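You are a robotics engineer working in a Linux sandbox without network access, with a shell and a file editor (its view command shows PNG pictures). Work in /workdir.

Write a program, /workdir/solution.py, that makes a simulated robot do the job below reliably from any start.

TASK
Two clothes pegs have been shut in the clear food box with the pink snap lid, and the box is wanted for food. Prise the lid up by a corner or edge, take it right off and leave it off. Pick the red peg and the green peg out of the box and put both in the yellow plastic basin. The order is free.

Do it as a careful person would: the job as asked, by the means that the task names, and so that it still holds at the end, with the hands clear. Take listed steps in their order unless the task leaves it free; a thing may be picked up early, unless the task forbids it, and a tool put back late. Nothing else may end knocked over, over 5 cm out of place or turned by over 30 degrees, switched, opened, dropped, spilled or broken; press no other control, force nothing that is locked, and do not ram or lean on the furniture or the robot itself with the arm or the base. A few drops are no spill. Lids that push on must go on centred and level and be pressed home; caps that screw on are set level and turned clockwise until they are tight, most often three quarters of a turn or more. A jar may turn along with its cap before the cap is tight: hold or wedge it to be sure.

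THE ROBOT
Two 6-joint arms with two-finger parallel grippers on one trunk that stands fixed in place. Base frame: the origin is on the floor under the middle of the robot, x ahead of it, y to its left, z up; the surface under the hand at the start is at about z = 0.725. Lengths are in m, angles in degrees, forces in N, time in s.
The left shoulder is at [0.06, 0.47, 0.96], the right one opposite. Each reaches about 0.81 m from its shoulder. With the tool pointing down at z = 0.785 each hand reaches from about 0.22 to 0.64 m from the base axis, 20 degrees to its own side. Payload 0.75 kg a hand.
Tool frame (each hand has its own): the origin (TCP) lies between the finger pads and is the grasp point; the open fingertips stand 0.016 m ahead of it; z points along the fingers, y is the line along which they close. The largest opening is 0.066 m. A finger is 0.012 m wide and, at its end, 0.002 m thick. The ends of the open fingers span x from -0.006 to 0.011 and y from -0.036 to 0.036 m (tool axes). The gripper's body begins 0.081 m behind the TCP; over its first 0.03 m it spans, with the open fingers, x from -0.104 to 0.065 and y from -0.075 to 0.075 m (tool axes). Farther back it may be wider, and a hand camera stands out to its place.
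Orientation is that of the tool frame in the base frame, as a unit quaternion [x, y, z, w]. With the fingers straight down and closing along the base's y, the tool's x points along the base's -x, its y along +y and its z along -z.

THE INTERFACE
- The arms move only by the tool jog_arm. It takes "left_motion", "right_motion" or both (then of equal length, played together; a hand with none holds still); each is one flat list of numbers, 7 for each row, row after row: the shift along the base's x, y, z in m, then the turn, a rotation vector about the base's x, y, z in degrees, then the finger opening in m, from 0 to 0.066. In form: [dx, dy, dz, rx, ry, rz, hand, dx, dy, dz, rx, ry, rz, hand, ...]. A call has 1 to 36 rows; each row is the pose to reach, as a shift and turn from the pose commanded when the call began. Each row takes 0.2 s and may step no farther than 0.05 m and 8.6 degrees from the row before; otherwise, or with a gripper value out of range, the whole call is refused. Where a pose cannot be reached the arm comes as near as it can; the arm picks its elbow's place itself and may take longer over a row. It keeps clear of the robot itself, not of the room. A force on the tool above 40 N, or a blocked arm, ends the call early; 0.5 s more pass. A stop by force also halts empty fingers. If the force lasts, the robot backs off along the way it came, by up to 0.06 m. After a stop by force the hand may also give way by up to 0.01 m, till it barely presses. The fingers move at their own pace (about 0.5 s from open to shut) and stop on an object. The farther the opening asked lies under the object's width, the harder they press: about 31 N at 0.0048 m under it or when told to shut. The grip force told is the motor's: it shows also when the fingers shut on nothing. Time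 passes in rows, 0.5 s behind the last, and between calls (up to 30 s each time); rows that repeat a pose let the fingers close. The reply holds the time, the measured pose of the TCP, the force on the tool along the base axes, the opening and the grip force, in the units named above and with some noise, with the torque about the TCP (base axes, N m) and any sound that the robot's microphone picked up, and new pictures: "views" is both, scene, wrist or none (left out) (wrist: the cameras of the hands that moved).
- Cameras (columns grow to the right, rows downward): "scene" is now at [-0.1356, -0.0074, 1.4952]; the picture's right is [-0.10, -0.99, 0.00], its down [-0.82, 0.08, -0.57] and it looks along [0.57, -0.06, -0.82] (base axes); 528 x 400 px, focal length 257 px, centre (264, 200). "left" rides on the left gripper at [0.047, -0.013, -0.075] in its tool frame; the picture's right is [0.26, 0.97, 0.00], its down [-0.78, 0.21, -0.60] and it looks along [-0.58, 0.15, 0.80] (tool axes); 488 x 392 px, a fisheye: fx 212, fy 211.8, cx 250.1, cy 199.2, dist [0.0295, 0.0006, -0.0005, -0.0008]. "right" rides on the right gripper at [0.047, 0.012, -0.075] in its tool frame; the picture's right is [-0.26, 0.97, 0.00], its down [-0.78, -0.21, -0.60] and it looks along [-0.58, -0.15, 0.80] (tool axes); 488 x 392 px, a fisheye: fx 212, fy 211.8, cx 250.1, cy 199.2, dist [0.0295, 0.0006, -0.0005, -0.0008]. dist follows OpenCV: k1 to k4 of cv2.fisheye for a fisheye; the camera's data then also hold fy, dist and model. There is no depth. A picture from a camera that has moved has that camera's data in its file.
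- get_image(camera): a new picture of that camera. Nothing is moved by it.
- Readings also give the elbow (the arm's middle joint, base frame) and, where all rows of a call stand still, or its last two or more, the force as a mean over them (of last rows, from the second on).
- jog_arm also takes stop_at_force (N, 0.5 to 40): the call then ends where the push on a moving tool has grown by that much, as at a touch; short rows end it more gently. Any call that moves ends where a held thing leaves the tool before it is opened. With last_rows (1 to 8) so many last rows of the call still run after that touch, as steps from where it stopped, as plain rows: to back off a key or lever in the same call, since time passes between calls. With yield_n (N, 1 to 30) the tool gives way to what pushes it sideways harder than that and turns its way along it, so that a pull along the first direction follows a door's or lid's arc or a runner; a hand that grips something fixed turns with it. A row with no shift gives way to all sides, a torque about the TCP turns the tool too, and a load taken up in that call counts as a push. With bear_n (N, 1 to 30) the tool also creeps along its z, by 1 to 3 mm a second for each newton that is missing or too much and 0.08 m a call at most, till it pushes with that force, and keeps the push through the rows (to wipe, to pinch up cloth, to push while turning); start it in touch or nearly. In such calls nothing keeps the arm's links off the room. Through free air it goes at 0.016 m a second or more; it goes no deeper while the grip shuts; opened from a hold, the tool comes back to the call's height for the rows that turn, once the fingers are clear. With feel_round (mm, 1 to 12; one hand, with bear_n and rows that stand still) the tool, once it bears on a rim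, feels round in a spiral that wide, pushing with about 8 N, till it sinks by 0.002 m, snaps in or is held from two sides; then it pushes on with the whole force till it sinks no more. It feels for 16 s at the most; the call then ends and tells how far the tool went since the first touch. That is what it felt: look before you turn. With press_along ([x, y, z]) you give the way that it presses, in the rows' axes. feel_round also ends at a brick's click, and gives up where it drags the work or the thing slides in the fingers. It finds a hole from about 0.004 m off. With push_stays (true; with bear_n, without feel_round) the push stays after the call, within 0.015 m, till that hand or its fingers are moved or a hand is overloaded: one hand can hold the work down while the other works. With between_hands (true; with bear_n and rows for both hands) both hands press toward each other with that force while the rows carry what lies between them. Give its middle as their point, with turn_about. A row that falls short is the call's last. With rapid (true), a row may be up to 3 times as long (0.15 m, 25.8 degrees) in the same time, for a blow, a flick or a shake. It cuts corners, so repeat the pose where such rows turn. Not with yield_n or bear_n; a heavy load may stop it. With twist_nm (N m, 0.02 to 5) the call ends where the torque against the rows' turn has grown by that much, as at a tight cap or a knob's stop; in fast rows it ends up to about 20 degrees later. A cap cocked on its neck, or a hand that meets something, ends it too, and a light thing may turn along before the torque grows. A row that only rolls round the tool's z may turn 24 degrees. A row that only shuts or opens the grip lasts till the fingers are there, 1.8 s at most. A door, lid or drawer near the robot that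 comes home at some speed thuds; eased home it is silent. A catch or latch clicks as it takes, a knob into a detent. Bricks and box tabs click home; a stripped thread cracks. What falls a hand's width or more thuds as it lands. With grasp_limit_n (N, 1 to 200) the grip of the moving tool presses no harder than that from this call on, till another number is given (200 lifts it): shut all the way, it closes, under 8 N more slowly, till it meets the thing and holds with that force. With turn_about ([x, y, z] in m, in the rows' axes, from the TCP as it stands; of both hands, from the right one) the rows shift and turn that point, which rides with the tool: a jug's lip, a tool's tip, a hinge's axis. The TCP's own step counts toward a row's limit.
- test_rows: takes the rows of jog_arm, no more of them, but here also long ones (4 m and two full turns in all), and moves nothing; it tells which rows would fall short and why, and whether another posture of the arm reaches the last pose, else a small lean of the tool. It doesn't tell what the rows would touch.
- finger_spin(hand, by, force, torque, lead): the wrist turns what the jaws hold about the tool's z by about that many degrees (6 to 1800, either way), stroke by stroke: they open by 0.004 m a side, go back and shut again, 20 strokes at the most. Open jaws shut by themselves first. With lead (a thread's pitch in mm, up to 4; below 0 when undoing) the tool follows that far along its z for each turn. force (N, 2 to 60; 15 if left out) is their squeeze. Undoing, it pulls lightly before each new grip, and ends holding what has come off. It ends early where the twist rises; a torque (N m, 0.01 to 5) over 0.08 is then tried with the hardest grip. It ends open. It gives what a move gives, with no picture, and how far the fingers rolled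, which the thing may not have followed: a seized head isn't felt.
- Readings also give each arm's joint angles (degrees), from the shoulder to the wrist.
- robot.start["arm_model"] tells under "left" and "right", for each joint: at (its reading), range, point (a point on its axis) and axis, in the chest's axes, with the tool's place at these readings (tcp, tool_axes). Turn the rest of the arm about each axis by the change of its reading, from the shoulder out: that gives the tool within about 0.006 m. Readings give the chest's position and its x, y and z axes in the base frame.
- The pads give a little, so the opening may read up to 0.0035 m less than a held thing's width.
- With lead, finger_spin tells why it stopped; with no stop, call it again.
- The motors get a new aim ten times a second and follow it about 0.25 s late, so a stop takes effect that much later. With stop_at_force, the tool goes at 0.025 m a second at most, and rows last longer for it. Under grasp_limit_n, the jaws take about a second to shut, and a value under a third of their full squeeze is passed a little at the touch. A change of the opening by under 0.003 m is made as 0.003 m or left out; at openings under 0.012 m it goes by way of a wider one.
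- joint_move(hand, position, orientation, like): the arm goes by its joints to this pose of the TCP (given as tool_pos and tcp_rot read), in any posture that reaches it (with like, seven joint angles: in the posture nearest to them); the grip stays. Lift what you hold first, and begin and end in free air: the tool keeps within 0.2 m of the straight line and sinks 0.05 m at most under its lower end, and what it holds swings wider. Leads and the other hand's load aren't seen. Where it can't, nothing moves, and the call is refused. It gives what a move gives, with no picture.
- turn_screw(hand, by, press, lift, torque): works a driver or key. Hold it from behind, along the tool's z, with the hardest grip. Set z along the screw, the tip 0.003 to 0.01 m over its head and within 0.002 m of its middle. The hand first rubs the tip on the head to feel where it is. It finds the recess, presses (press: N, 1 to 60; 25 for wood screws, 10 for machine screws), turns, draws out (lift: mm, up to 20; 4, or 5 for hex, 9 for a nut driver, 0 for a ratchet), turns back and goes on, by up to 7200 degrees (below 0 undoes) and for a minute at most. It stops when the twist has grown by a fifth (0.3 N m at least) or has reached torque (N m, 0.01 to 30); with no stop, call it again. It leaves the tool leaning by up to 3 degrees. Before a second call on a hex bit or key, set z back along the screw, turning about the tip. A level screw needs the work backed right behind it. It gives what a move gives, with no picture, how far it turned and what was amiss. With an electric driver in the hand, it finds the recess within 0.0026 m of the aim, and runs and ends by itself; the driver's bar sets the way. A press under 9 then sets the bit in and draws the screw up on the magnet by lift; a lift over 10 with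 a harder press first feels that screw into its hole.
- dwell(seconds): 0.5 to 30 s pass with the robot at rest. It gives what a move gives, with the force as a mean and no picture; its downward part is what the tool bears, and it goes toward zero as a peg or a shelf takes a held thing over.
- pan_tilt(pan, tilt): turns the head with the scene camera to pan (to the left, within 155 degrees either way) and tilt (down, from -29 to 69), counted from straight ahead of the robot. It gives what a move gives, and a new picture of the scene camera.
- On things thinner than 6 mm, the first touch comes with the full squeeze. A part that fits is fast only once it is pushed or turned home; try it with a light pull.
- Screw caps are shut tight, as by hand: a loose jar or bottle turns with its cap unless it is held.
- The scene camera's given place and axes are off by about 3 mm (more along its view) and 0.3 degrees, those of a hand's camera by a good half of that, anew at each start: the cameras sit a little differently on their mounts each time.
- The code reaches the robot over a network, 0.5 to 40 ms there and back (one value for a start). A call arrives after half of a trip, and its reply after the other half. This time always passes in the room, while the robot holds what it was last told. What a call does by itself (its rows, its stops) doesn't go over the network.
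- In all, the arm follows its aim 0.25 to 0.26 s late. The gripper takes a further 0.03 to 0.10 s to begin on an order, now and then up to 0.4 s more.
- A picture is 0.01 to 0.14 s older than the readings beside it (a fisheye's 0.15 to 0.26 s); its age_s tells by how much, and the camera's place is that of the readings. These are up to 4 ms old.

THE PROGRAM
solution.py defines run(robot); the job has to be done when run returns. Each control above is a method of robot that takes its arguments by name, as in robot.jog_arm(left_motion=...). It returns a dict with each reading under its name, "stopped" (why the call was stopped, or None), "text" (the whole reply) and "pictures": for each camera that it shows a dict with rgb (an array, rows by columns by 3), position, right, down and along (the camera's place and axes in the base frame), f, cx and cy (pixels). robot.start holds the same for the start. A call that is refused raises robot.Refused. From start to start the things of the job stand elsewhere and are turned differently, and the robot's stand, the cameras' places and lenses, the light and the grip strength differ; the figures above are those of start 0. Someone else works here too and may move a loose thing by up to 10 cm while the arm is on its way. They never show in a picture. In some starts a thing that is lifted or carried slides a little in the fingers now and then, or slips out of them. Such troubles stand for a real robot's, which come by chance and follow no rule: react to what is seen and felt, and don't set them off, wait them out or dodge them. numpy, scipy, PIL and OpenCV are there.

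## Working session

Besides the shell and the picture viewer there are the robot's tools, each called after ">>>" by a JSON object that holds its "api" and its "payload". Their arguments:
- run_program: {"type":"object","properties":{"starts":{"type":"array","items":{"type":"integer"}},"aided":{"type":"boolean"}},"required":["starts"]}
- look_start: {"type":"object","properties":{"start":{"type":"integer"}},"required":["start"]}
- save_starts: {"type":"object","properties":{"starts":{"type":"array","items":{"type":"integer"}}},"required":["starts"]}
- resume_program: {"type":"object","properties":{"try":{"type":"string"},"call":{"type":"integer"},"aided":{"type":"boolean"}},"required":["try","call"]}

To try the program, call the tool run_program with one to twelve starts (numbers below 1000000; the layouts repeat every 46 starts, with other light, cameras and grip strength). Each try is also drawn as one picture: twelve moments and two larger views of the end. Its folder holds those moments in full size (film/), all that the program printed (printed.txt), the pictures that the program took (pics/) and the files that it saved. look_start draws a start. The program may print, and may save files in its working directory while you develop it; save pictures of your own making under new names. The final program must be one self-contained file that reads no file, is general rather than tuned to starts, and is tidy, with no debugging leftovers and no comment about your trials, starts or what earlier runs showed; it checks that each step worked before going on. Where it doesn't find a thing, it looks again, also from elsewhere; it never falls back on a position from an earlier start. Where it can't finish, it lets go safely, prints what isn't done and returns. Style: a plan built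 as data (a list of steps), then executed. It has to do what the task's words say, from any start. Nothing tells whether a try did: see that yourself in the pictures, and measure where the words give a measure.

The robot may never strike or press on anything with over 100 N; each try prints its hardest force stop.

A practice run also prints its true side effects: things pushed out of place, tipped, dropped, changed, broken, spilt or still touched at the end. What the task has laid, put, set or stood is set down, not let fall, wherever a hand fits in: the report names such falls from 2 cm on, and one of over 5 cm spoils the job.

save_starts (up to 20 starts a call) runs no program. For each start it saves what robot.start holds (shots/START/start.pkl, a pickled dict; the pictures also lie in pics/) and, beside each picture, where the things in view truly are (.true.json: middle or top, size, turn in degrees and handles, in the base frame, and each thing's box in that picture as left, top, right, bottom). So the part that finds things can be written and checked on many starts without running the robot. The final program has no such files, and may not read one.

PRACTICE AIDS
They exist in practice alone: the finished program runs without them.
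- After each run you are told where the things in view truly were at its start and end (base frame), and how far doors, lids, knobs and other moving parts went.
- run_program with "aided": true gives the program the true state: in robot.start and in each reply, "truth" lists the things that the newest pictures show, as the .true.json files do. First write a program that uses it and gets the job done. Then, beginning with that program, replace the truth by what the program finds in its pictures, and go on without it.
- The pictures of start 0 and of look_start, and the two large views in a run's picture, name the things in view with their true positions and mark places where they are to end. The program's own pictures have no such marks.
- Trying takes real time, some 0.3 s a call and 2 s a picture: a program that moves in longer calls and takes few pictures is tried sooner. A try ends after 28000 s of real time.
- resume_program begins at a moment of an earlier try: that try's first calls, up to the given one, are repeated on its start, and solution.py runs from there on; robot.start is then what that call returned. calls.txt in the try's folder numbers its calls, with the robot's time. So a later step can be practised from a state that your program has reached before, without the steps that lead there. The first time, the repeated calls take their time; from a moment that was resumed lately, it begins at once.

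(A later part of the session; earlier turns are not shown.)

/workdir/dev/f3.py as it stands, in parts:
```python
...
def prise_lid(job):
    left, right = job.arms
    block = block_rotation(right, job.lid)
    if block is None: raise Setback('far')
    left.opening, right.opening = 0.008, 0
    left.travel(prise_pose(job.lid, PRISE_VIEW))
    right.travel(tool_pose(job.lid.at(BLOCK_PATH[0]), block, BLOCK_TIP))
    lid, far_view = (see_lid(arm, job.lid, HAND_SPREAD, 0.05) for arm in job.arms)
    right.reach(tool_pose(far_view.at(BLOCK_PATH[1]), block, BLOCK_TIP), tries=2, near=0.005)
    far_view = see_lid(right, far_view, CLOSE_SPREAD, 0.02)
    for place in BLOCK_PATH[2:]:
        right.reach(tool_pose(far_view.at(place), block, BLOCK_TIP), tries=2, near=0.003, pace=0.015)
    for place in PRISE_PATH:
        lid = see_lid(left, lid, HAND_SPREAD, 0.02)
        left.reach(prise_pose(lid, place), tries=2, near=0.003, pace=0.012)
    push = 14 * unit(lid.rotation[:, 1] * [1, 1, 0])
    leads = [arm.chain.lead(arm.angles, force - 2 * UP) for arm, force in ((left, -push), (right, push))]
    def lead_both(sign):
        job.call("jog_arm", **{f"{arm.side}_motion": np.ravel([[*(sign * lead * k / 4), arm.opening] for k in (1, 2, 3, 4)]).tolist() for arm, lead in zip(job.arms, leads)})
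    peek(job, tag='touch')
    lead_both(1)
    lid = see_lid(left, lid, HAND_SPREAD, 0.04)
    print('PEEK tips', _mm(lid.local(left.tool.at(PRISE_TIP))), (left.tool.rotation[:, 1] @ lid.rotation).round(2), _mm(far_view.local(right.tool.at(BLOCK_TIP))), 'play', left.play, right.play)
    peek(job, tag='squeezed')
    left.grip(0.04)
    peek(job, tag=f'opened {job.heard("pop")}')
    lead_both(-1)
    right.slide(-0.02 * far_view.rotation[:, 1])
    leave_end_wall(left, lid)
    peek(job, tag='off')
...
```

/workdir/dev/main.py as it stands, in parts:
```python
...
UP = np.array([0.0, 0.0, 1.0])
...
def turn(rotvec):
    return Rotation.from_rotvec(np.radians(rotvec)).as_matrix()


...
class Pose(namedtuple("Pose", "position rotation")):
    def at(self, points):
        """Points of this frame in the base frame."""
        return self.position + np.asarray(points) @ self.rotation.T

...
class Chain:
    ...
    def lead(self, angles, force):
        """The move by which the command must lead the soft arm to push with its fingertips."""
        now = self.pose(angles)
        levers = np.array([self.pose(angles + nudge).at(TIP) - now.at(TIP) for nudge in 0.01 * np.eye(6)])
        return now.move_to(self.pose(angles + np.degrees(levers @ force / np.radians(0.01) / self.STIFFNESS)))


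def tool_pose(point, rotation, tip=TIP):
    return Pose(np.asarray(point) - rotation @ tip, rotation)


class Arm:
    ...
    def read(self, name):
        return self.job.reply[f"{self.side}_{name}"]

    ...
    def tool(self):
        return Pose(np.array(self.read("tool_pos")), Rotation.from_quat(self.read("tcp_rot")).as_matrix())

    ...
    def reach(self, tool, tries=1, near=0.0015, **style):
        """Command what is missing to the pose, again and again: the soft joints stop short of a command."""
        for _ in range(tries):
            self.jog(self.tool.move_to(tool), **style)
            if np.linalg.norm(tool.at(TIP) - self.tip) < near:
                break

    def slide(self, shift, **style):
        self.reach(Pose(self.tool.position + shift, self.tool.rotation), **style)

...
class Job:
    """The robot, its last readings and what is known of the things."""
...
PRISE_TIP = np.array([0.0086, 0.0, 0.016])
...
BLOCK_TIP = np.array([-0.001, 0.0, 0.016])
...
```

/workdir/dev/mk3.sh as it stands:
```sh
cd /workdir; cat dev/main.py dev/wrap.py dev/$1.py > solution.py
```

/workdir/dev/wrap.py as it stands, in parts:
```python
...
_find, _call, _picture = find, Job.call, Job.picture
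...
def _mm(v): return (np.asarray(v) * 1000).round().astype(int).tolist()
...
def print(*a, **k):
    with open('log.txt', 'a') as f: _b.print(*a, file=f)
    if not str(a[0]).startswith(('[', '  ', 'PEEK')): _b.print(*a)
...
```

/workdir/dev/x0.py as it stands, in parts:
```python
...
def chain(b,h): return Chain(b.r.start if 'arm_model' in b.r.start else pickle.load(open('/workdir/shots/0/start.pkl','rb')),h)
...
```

```bash
cd /workdir && cat > dev/f5.py <<'EOF'

def truth(job):
    T = job.robot.get_image(camera='left')['truth']
    t = next(t for t in T if t['name'] == 'lid')
    return Pose(np.array(t['centre']), turn((t['yaw'] - 90) * UP)), t['tilt']
def run(robot):
    job = Job(robot); left, right = job.arms
    left.opening, right.opening = 0.008, 0
    lid, _ = truth(job)
    # where the true lid lies in each arm's readings
    offs = [left.tool.at(PRISE_TIP) - lid.at((0, 0.0755, -0.018)), right.tool.at(BLOCK_TIP) - lid.at((0, -0.0735, -0.018))]
    base = [left.tool.rotation, right.tool.rotation]
    for name, o in TRIALS:
        lid, _ = truth(job)
        left.opening, right.opening = o.get('lo', 0.008), o.get('ro', 0)
        Rs = [base[0] @ turn(o.get('lroll', 0) * UP), base[1] @ turn([0, o.get('rpitch', 0), 0]) @ turn(o.get('rroll', 0) * UP)]
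        spots = [np.array([o.get('x', 0), 0.0765, o.get('lz', -0.018)]), np.array([o.get('x', 0), o.get('ry', -0.0745), o.get('rz', -0.018)])]
        for out in (0.018, 0):
            for arm, off, R, spot, tip, sg in zip(job.arms, offs, Rs, spots, (PRISE_TIP, BLOCK_TIP), (1, -1)):
                if out: arm.slide(np.array([0, sg * out, 0]))
                arm.reach(tool_pose(lid.at(spot + [0, sg * out, 0]) + off, lid.rotation @ R, tip), tries=2, near=0.003, pace=0.01)
        lid, _ = truth(job)
        push = 16 * lid.rotation[:, 1]
        leads = [arm.chain.lead(arm.angles, force - 1 * UP) for arm, force in ((left, -push), (right, push))]
        res = []; done = 0
        for k in range(6):
            _call(job, "jog_arm", **{f"{arm.side}_motion": np.ravel([[*(lead / 6), arm.opening]]).tolist() for arm, lead in zip(job.arms, leads)}); done += 1
            if k == 0: continue
            now, tilt = truth(job); d = now.position - lid.position
            res.append(f"{_mm(d)} t{tilt} F{left.read('wrist_force')[1]:.0f}")
            if abs(d[0]) > 0.008 or tilt > 6: break
        print(name, _mm(lid.position), round(lid.heading), '|', ' '.join(res))
        _call(job, "jog_arm", **{f"{arm.side}_motion": np.ravel([[*(-lead * done / 6 * k / 3), arm.opening] for k in (1, 2, 3)]).tolist() for arm, lead in zip(job.arms, leads)})
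TRIALS = [('x+10', dict(x=0.01)), ('x-10', dict(x=-0.01)), ('skirt', dict(rz=0, ry=-0.08)), ('rz-30', dict(rz=-0.03)), ('lz-28', dict(lz=-0.028)),
          ('base', {}), ('lo20', dict(lo=0.02)), ('lo0', dict(lo=0)), ('lroll+30', dict(lroll=30, lz=-0.022)), ('lroll-45', dict(lroll=-45)), ('rroll90', dict(rroll=90)), ('base', {})]
EOF
sh dev/mk3.sh f5
```

```text
(no output)
```

>>> {"api": "resume_program", "payload": {"try": "026_start1", "call": 28, "aided": true}}

```text
start 1: the program ran to its end; ended at 197 s after 233 calls; force stops 0; side effects: food box was pushed out of place; picture: runs/030_start1/film.png
truly, at the start (base frame, m): food box middle [0.408, 0.1, 0.789], turned 90.0 degrees; plastic basin middle [0.443, -0.183, 0.751], turned 169.0 degrees; lid middle [0.408, 0.1, 0.816], turned 90.0 degrees; round chopping board middle [0.428, 0.1, 0.742], turned 90.0 degrees; clothes peg middle [0.609, 0.294, 0.73], turned 90.0 degrees; clothes peg jaw middle [0.609, 0.305, 0.73], turned to -0.0 degrees (shut 0.0, open 26.0)
truly, at the end (base frame, m): food box middle [0.493, 0.099, 0.789], turned 67.0 degrees; clothes peg middle [0.508, 0.092, 0.769], turned 74.0 degrees; plastic basin middle [0.443, -0.183, 0.751], turned 169.0 degrees; clothes peg middle [0.516, 0.113, 0.769], turned 70.0 degrees; clothes peg jaw middle [0.52, 0.124, 0.769], turned to -0.0 degrees (shut 0.0, open 26.0); round chopping board middle [0.428, 0.1, 0.742], turned 90.0 degrees; lid middle [0.493, 0.099, 0.816], turned 67.0 degrees; clothes peg jaw middle [0.511, 0.103, 0.769], turned to -0.0 degrees (shut 0.0, open 26.0)
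truly, parts that move: clothes peg jaw turns from 0 (shut) to 26 (open) degrees: -0 at the start, -0 to -0 on the way, -0 at the end; clothes peg jaw turns from 0 (shut) to 26 (open) degrees: -0 at the start, -0 to -0 on the way, -0 at the end; clothes peg jaw turns from 0 (shut) to 26 (open) degrees: -0 at the start, -0 to -0 on the way, -0 at the end; clothes peg jaw turns from 0 (shut) to 26 (open) degrees: -0 at the start, -0 to -0 on the way, -0 at the end; clothes peg jaw turns from 0 (shut) to 26 (open) degrees: -0 at the start, -0 to -0 on the way, -0 at the end; clothes peg jaw turns from 0 (shut) to 26 (open) degrees: -0 at the start, -0 to -0 on the way, -0 at the end; clothes peg jaw turns from 0 (shut) to 26 (open) degrees: -0 at the start, -0 to -0 on the way, -0 at the end; clothes peg jaw turns from 0 (shut) to 26 (open) degrees: -0 at the start, -0 to -0 on the way, -0 at the end
x+10 [408, 101, 816] 0 | [-1, 0, 2] t1 F2 [-18, 1, 8] t10 F4
x-10 [399, 101, 816] 1 | [0, -1, 0] t0 F5 [0, -1, 1] t1 F8 [-1, 0, 4] t3 F8 [-1, 0, 4] t4 F9 [25, 0, 16] t26 F6
skirt [424, 101, 816] -17 | [0, 1, 0] t0 F-1 [2, 2, 1] t1 F2 [2, 2, 1] t1 F2 [2, 2, 1] t1 F4 [2, 2, 1] t1 F6
rz-30 [428, 103, 816] -15 | [0, 0, 0] t0 F-1 [0, 1, 0] t0 F1 [2, 1, 0] t0 F2 [26, -7, 9] t12 F1
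lz-28 [445, 101, 816] -17 | [0, 0, 0] t0 F-2 [1, 1, 1] t0 F-0 [0, 3, 4] t3 F1 [-2, 3, 6] t5 F2 [-39, 16, 18] t21 F2
base [397, 115, 816] -8 | [0, 0, 0] t0 F4 [1, 0, 0] t0 F4 [2, 0, 2] t1 F5 [10, -1, 11] t16 F5
lo20 [399, 115, 816] -6 | [0, 1, 0] t0 F4 [3, 2, 2] t2 F4 [23, -3, 6] t6 F6
lo0 [433, 111, 816] -16 | [0, 1, 0] t0 F-1 [0, 2, 0] t0 F-0 [12, 0, 5] t5 F1
lroll+30 [455, 108, 816] -19 | [0, 0, 0] t0 F-2 [0, 1, 0] t0 F-1 [-2, 3, 4] t3 F2 [-25, 11, 8] t10 F0
lroll-45 [432, 117, 816] -24 | [0, 0, 0] t0 F3 [4, -1, 1] t1 F4 [5, -1, 1] t1 F6 [18, -6, 4] t4 F8
rroll90 [449, 112, 816] -20 | [1, 2, 1] t0 F0 [2, 3, 1] t1 F2 [2, 3, 1] t1 F3 [2, 2, 1] t1 F6 [3, 3, 1] t1 F8
base [453, 114, 816] -22 | [0, 2, 1] t0 F-0 [0, 2, 1] t1 F-1 [0, 2, 1] t1 F2 [0, 3, 1] t1 F4 [39, -15, 1] t1 F-0
```

```bash
cd /workdir && sed -i 's/left.grip(0.04)/left.grip(0.055)/; s/    lid = see_lid(left, lid, HAND_SPREAD, 0.04)/    peek(job, tag="squeezed"); lid = see_lid(left, lid, HAND_SPREAD, 0.01)/; /^    peek(job, tag=.squeezed.)$/d' dev/f3.py && sh dev/mk3.sh f3
```

```text
(no output)
```

>>> {"api": "run_program", "payload": {"starts": [47,93,48,94,46,49], "aided": true}}

```text
start 47: the program ran to its end; ended at 39 s after 40 calls; force stops 0; side effects: none; picture: runs/031_start47/film.png
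truly, at the start (base frame, m): food box middle [0.408, 0.1, 0.789], turned 90.0 degrees; plastic basin middle [0.443, -0.183, 0.751], turned 169.0 degrees; lid middle [0.408, 0.1, 0.816], turned 90.0 degrees; round chopping board middle [0.428, 0.1, 0.742], turned 90.0 degrees; clothes peg middle [0.609, 0.294, 0.73], turned 90.0 degrees; clothes peg jaw middle [0.609, 0.305, 0.73], turned to -0.0 degrees (shut 0.0, open 26.0)
truly, at the end (base frame, m): food box middle [0.407, 0.105, 0.789], turned 91.0 degrees; clothes peg middle [0.401, 0.1, 0.769], turned 91.0 degrees; plastic basin middle [0.443, -0.183, 0.751], turned 169.0 degrees; lid middle [0.407, 0.105, 0.816], turned 91.0 degrees; clothes peg jaw middle [0.401, 0.111, 0.769], turned to -0.0 degrees (shut 0.0, open 26.0); round chopping board middle [0.428, 0.1, 0.742], turned 90.0 degrees; clothes peg middle [0.609, 0.294, 0.73], turned 90.0 degrees; clothes peg jaw middle [0.609, 0.305, 0.73], turned to -0.0 degrees (shut 0.0, open 26.0)
truly, parts that move: clothes peg jaw turns from 0 (shut) to 26 (open) degrees: -0 at the start, -0 to -0 on the way, -0 at the end; clothes peg jaw turns from 0 (shut) to 26 (open) degrees: -0 at the start, -0 to -0 on the way, -0 at the end; clothes peg jaw turns from 0 (shut) to 26 (open) degrees: -0 at the start, -0 to -0 on the way, -0 at the end; clothes peg jaw turns from 0 (shut) to 26 (open) degrees: -0 at the start, -0 to -0 on the way, -0 at the end; clothes peg jaw turns from 0 (shut) to 26 (open) degrees: -0 at the start, -0 to -0 on the way, -0 at the end; clothes peg jaw turns from 0 (shut) to 26 (open) degrees: -0 at the start, -0 to -0 on the way, -0 at the end; clothes peg jaw turns from 0 (shut) to 26 (open) degrees: -0 at the start, -0 to -0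 on the way, -0 at the end; clothes peg jaw turns from 0 (shut) to 26 (open) degrees: -0 at the start, -0 to -0 on the way, -0 at the end
Done: the lid is off and both pegs are in the basin.

start 93: the program ran to its end; ended at 33 s after 33 calls; force stops 0; side effects: food box was pushed out of place; food box is still touched; picture: runs/031_start93/film.png
truly, at the start (base frame, m): food box middle [0.408, 0.1, 0.789], turned 90.0 degrees; plastic basin middle [0.443, -0.183, 0.751], turned 169.0 degrees; lid middle [0.408, 0.1, 0.816], turned 90.0 degrees; round chopping board middle [0.428, 0.1, 0.742], turned 90.0 degrees; clothes peg middle [0.609, 0.294, 0.73], turned 90.0 degrees; clothes peg jaw middle [0.609, 0.305, 0.73], turned to -0.0 degrees (shut 0.0, open 26.0)
truly, at the end (base frame, m): food box middle [0.426, 0.1, 0.805], turned 89.0 degrees; clothes peg middle [0.428, 0.093, 0.784], turned 93.0 degrees; plastic basin middle [0.443, -0.183, 0.751], turned 169.0 degrees; clothes peg middle [0.434, 0.114, 0.781], turned 89.0 degrees; clothes peg jaw middle [0.434, 0.124, 0.78], turned to -0.0 degrees (shut 0.0, open 26.0); clothes peg jaw middle [0.427, 0.104, 0.784], turned to -0.0 degrees (shut 0.0, open 26.0); lid middle [0.436, 0.101, 0.83], turned 89.0 degrees; round chopping board middle [0.428, 0.1, 0.742], turned 90.0 degrees
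truly, parts that move: clothes peg jaw turns from 0 (shut) to 26 (open) degrees: -0 at the start, -0 to -0 on the way, -0 at the end; clothes peg jaw turns from 0 (shut) to 26 (open) degrees: -0 at the start, -0 to -0 on the way, -0 at the end; clothes peg jaw turns from 0 (shut) to 26 (open) degrees: -0 at the start, -0 to -0 on the way, -0 at the end; clothes peg jaw turns from 0 (shut) to 26 (open) degrees: -0 at the start, -0 to -0 on the way, -0 at the end; clothes peg jaw turns from 0 (shut) to 26 (open) degrees: -0 at the start, -0 to -0 on the way, -0 at the end; clothes peg jaw turns from 0 (shut) to 26 (open) degrees: -0 at the start, -0 to -0 on the way, -0 at the end; clothes peg jaw turns from 0 (shut) to 26 (open) degrees: -0 at the start, -0 to -0 on the way, -0 at the end; clothes peg jaw turns from 0 (shut) to 26 (open) degrees: -0 at the start, -0 to -0 on the way, -0 at the end
prise: the left hand does not see the lid where it was
Not done: prise

start 48: the program ran to its end; ended at 39 s after 40 calls; force stops 0; side effects: none; picture: runs/031_start48/film.png
truly, at the start (base frame, m): food box middle [0.4, 0.109, 0.789], turned 90.0 degrees; plastic basin middle [0.384, -0.127, 0.751], turned -9.0 degrees; lid middle [0.4, 0.109, 0.816], turned 90.0 degrees; clothes peg middle [0.601, 0.303, 0.73], turned 90.0 degrees; clothes peg jaw middle [0.601, 0.314, 0.73], turned to -0.0 degrees (shut 0.0, open 26.0); round chopping board middle [0.42, 0.109, 0.742], turned 90.0 degrees
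truly, at the end (base frame, m): food box middle [0.437, 0.112, 0.789], turned 70.0 degrees; clothes peg middle [0.429, 0.103, 0.769], turned 68.0 degrees; plastic basin middle [0.384, -0.127, 0.751], turned -9.0 degrees; clothes peg middle [0.455, 0.116, 0.769], turned 70.0 degrees; lid middle [0.437, 0.112, 0.816], turned 70.0 degrees; round chopping board middle [0.42, 0.109, 0.742], turned 90.0 degrees; clothes peg middle [0.601, 0.303, 0.73], turned 90.0 degrees; clothes peg jaw middle [0.601, 0.314, 0.73], turned to -0.0 degrees (shut 0.0, open 26.0)
truly, parts that move: clothes peg jaw turns from 0 (shut) to 26 (open) degrees: -0 at the start, -0 to -0 on the way, -0 at the end; clothes peg jaw turns from 0 (shut) to 26 (open) degrees: -0 at the start, -0 to -0 on the way, -0 at the end; clothes peg jaw turns from 0 (shut) to 26 (open) degrees: -0 at the start, -0 to -0 on the way, -0 at the end; clothes peg jaw turns from 0 (shut) to 26 (open) degrees: -0 at the start, -0 to -0 on the way, -0 at the end; clothes peg jaw turns from 0 (shut) to 26 (open) degrees: -0 at the start, -0 to -0 on the way, -0 at the end; clothes peg jaw turns from 0 (shut) to 26 (open) degrees: -0 at the start, -0 to -0 on the way, -0 at the end; clothes peg jaw turns from 0 (shut) to 26 (open) degrees: -0 at the start, -0 to -0 on the way, -0 at the end; clothes peg jaw turns from 0 (shut) to 26 (open) degrees: -0 at the start, -0 to -0 on the way, -0 at the end
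Done: the lid is off and both pegs are in the basin.

start 94: the program ran to its end; ended at 38 s after 39 calls; force stops 0; side effects: none; picture: runs/031_start94/film.png
truly, at the start (base frame, m): food box middle [0.4, 0.109, 0.789], turned 90.0 degrees; plastic basin middle [0.384, -0.127, 0.751], turned -9.0 degrees; lid middle [0.4, 0.109, 0.816], turned 90.0 degrees; clothes peg middle [0.601, 0.303, 0.73], turned 90.0 degrees; clothes peg jaw middle [0.601, 0.314, 0.73], turned to -0.0 degrees (shut 0.0, open 26.0); round chopping board middle [0.42, 0.109, 0.742], turned 90.0 degrees
truly, at the end (base frame, m): food box middle [0.411, 0.116, 0.789], turned 91.0 degrees; clothes peg middle [0.402, 0.106, 0.769], turned 92.0 degrees; plastic basin middle [0.384, -0.127, 0.751], turned -9.0 degrees; lid middle [0.411, 0.116, 0.816], turned 91.0 degrees; round chopping board middle [0.42, 0.109, 0.742], turned 90.0 degrees; clothes peg middle [0.601, 0.303, 0.73], turned 90.0 degrees; clothes peg jaw middle [0.601, 0.314, 0.73], turned to -0.0 degrees (shut 0.0, open 26.0)
truly, parts that move: clothes peg jaw turns from 0 (shut) to 26 (open) degrees: -0 at the start, -0 to -0 on the way, -0 at the end; clothes peg jaw turns from 0 (shut) to 26 (open) degrees: -0 at the start, -0 to -0 on the way, -0 at the end; clothes peg jaw turns from 0 (shut) to 26 (open) degrees: -0 at the start, -0 to -0 on the way, -0 at the end; clothes peg jaw turns from 0 (shut) to 26 (open) degrees: -0 at the start, -0 to -0 on the way, -0 at the end; clothes peg jaw turns from 0 (shut) to 26 (open) degrees: -0 at the start, -0 to -0 on the way, -0 at the end; clothes peg jaw turns from 0 (shut) to 26 (open) degrees: -0 at the start, -0 to -0 on the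 way, -0 at the end; clothes peg jaw turns from 0 (shut) to 26 (open) degrees: -0 at the start, -0 to -0 on the way, -0 at the end; clothes peg jaw turns from 0 (shut) to 26 (open) degrees: -0 at the start, -0 to -0 on the way, -0 at the end
Done: the lid is off and both pegs are in the basin.

start 46: the program ran to its end; ended at 41 s after 41 calls; force stops 0; side effects: none; picture: runs/031_start46/film.png
truly, at the start (base frame, m): food box middle [0.45, 0.02, 0.789], turned 90.0 degrees; plastic basin middle [0.364, -0.228, 0.751], turned -159.0 degrees; lid middle [0.45, 0.02, 0.816], turned 90.0 degrees; round chopping board middle [0.47, 0.02, 0.742], turned 90.0 degrees
truly, at the end (base frame, m): food box middle [0.45, 0.022, 0.789], turned 91.0 degrees; clothes peg middle [0.443, 0.016, 0.769], turned 91.0 degrees; plastic basin middle [0.364, -0.228, 0.751], turned -159.0 degrees; lid middle [0.45, 0.022, 0.816], turned 91.0 degrees; clothes peg jaw middle [0.442, 0.027, 0.769], turned to -0.0 degrees (shut 0.0, open 26.0); round chopping board middle [0.47, 0.02, 0.742], turned 90.0 degrees; clothes peg middle [0.651, 0.214, 0.73], turned 90.0 degrees; clothes peg jaw middle [0.651, 0.225, 0.73], turned to -0.0 degrees (shut 0.0, open 26.0)
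truly, parts that move: clothes peg jaw turns from 0 (shut) to 26 (open) degrees: -0 at the start, -0 to -0 on the way, -0 at the end; clothes peg jaw turns from 0 (shut) to 26 (open) degrees: -0 at the start, -0 to -0 on the way, -0 at the end; clothes peg jaw turns from 0 (shut) to 26 (open) degrees: -0 at the start, -0 to -0 on the way, -0 at the end; clothes peg jaw turns from 0 (shut) to 26 (open) degrees: -0 at the start, -0 to -0 on the way, -0 at the end; clothes peg jaw turns from 0 (shut) to 26 (open) degrees: -0 at the start, -0 to -0 on the way, -0 at the end; clothes peg jaw turns from 0 (shut) to 26 (open) degrees: -0 at the start, -0 to -0 on the way, -0 at the end; clothes peg jaw turns from 0 (shut) to 26 (open) degrees: -0 at the start, -0 to -0 on the way, -0 at the end; clothes peg jaw turns from 0 (shut) to 26 (open) degrees: -0 at the start, -0 to -0 on the way, -0 at the end
Done: the lid is off and both pegs are in the basin.

start 49: the program ran to its end; ended at 32 s after 32 calls; force stops 0; side effects: none; picture: runs/031_start49/film.png
truly, at the start (base frame, m): food box middle [0.486, 0.05, 0.789], turned 90.0 degrees; plastic basin middle [0.524, -0.233, 0.751], turned 70.0 degrees; lid middle [0.486, 0.05, 0.816], turned 90.0 degrees; round chopping board middle [0.506, 0.05, 0.742], turned 90.0 degrees
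truly, at the end (base frame, m): food box middle [0.513, 0.05, 0.789], turned 120.0 degrees; clothes peg middle [0.533, 0.048, 0.769], turned 122.0 degrees; plastic basin middle [0.524, -0.233, 0.751], turned 70.0 degrees; clothes peg jaw middle [0.512, 0.079, 0.769], turned to -0.0 degrees (shut 0.0, open 26.0); lid middle [0.513, 0.05, 0.816], turned 120.0 degrees; clothes peg jaw middle [0.527, 0.056, 0.769], turned to -0.0 degrees (shut 0.0, open 26.0); round chopping board middle [0.506, 0.05, 0.742], turned 90.0 degrees
truly, parts that move: clothes peg jaw turns from 0 (shut) to 26 (open) degrees: -0 at the start, -0 to -0 on the way, -0 at the end; clothes peg jaw turns from 0 (shut) to 26 (open) degrees: -0 at the start, -0 to -0 on the way, -0 at the end; clothes peg jaw turns from 0 (shut) to 26 (open) degrees: -0 at the start, -0 to -0 on the way, -0 at the end; clothes peg jaw turns from 0 (shut) to 26 (open) degrees: -0 at the start, -0 to -0 on the way, -0 at the end; clothes peg jaw turns from 0 (shut) to 26 (open) degrees: -0 at the start, -0 to -0 on the way, -0 at the end
prise: the left hand does not see the lid where it was
Not done: prise
```

```bash
cd /workdir && for d in runs/031_*; do echo $d; grep "PEEK" $d/log.txt | cut -c1-200; done
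```

```text
runs/031_start46
  PEEK touch box [450, 23, 789] 90 0 | lid [450, 23, 816] 90 0 l [461, 103, 801] F [-8, 7, 8] r [453, -60, 797] F [-6, -3, 4]
  PEEK squeezed box [450, 22, 789] 90 0 | lid [450, 22, 816] 90 0 l [460, 101, 798] F [-10, 12, 9] r [452, -59, 796] F [-8, -14, 6]
PEEK tips [0, 74, -20] [-0.73 -0.11 -0.67] [1, -72, -16] play [ 0.05  -0.806 -0.5  ] [-0.15  -0.2   -0.551]
  PEEK opened False box [450, 22, 793] 90 3 | lid [451, 21, 821] 90 3 l [462, 102, 798] F [-6, 17, 9] r [453, -59, 796] F [-6, -13, 5]
  PEEK off box [450, 22, 789] 91 0 | lid [450, 22, 816] 91 0 l [448, 155, 892] F [8, -4, -11] r [452, -81, 794] F [12, 8, -9]
runs/031_start47
  PEEK touch box [408, 104, 789] 90 0 | lid [408, 104, 816] 90 0 l [423, 197, 795] F [-9, 4, 8] r [403, 27, 794] F [-4, -5, 4]
  PEEK squeezed box [407, 104, 789] 89 1 | lid [407, 104, 817] 89 1 l [424, 196, 794] F [-5, 11, 7] r [400, 29, 794] F [-6, -15, 6]
PEEK tips [2, 73, -18] [-0.73 -0.12 -0.67] [-3, -72, -17] play [-0.15  -0.227 -0.65 ] [ 0.118 -0.2   -0.65 ]
  PEEK opened False box [405, 104, 804] 88 6 | lid [407, 105, 832] 88 6 l [423, 195, 793] F [-3, 8, 8] r [399, 30, 795] F [-7, -12, 5]
  PEEK off box [407, 105, 789] 91 0 | lid [407, 105, 816] 91 0 l [410, 251, 887] F [10, -2, -11] r [403, 6, 792] F [10, 11, -9]
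runs/031_start48
  PEEK touch box [400, 110, 789] 90 0 | lid [400, 110, 816] 90 0 l [396, 185, 797] F [-7, 4, 10] r [397, 31, 793] F [-5, -7, 4]
  PEEK squeezed box [402, 110, 791] 91 2 | lid [401, 111, 818] 91 2 l [397, 184, 797] F [-6, 10, 6] r [396, 32, 792] F [-6, -14, 6]
PEEK tips [0, 72, -16] [-0.73 -0.09 -0.68] [-1, -73, -18] play [-0.119 -0.537 -0.316] [ 0.07 -0.2  -0.65]
  PEEK opened False box [435, 108, 796] 75 6 | lid [437, 106, 823] 75 6 l [391, 178, 796] F [-5, 2, 7] r [390, 38, 793] F [-9, -9, 4]
  PEEK off box [437, 112, 789] 70 0 | lid [437, 112, 816] 70 0 l [386, 241, 883] F [8, -3, -11] r [396, 11, 789] F [11, 11, -9]
runs/031_start49
  PEEK touch box [487, 55, 789] 90 0 | lid [487, 55, 816] 90 0 l [485, 139, 788] F [-9, 5, 8] r [480, -16, 793] F [-4, -4, 4]
  PEEK squeezed box [512, 47, 792] 113 3 | lid [511, 48, 820] 113 3 l [479, 130, 787] F [-9, 4, 5] r [469, -6, 792] F [-8, -8, 3]
runs/031_start93
  PEEK touch box [408, 100, 789] 90 0 | lid [408, 100, 816] 90 0 l [424, 194, 793] F [-7, 4, 8] r [403, 22, 793] F [-7, -8, 4]
  PEEK squeezed box [424, 100, 802] 89 18 | lid [433, 101, 829] 89 18 l [421, 190, 792] F [-7, 6, 5] r [396, 27, 792] F [-11, -13, 6]
runs/031_start94
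  PEEK touch box [400, 109, 789] 90 0 | lid [400, 109, 816] 90 0 l [398, 186, 794] F [-7, 4, 8] r [399, 31, 790] F [-6, -7, 5]
  PEEK squeezed box [402, 109, 791] 91 2 | lid [402, 110, 819] 91 2 l [399, 183, 793] F [-3, 8, 8] r [397, 32, 788] F [-8, -16, 4]
PEEK tips [-1, 73, -15] [-0.73 -0.08 -0.68] [-1, -71, -19] play [ 0.15  -0.31  -0.604] [ 0.15  -0.423 -0.445]
  PEEK opened False box [408, 111, 796] 88 5 | lid [406, 110, 823] 88 5 l [397, 182, 793] F [-4, 11, 11] r [395, 34, 788] F [-7, -14, 4]
  PEEK off box [411, 116, 789] 91 0 | lid [411, 116, 816] 91 0 l [389, 242, 880] F [9, -2, -12] r [399, 10, 785] F [8, 11, -9]
```

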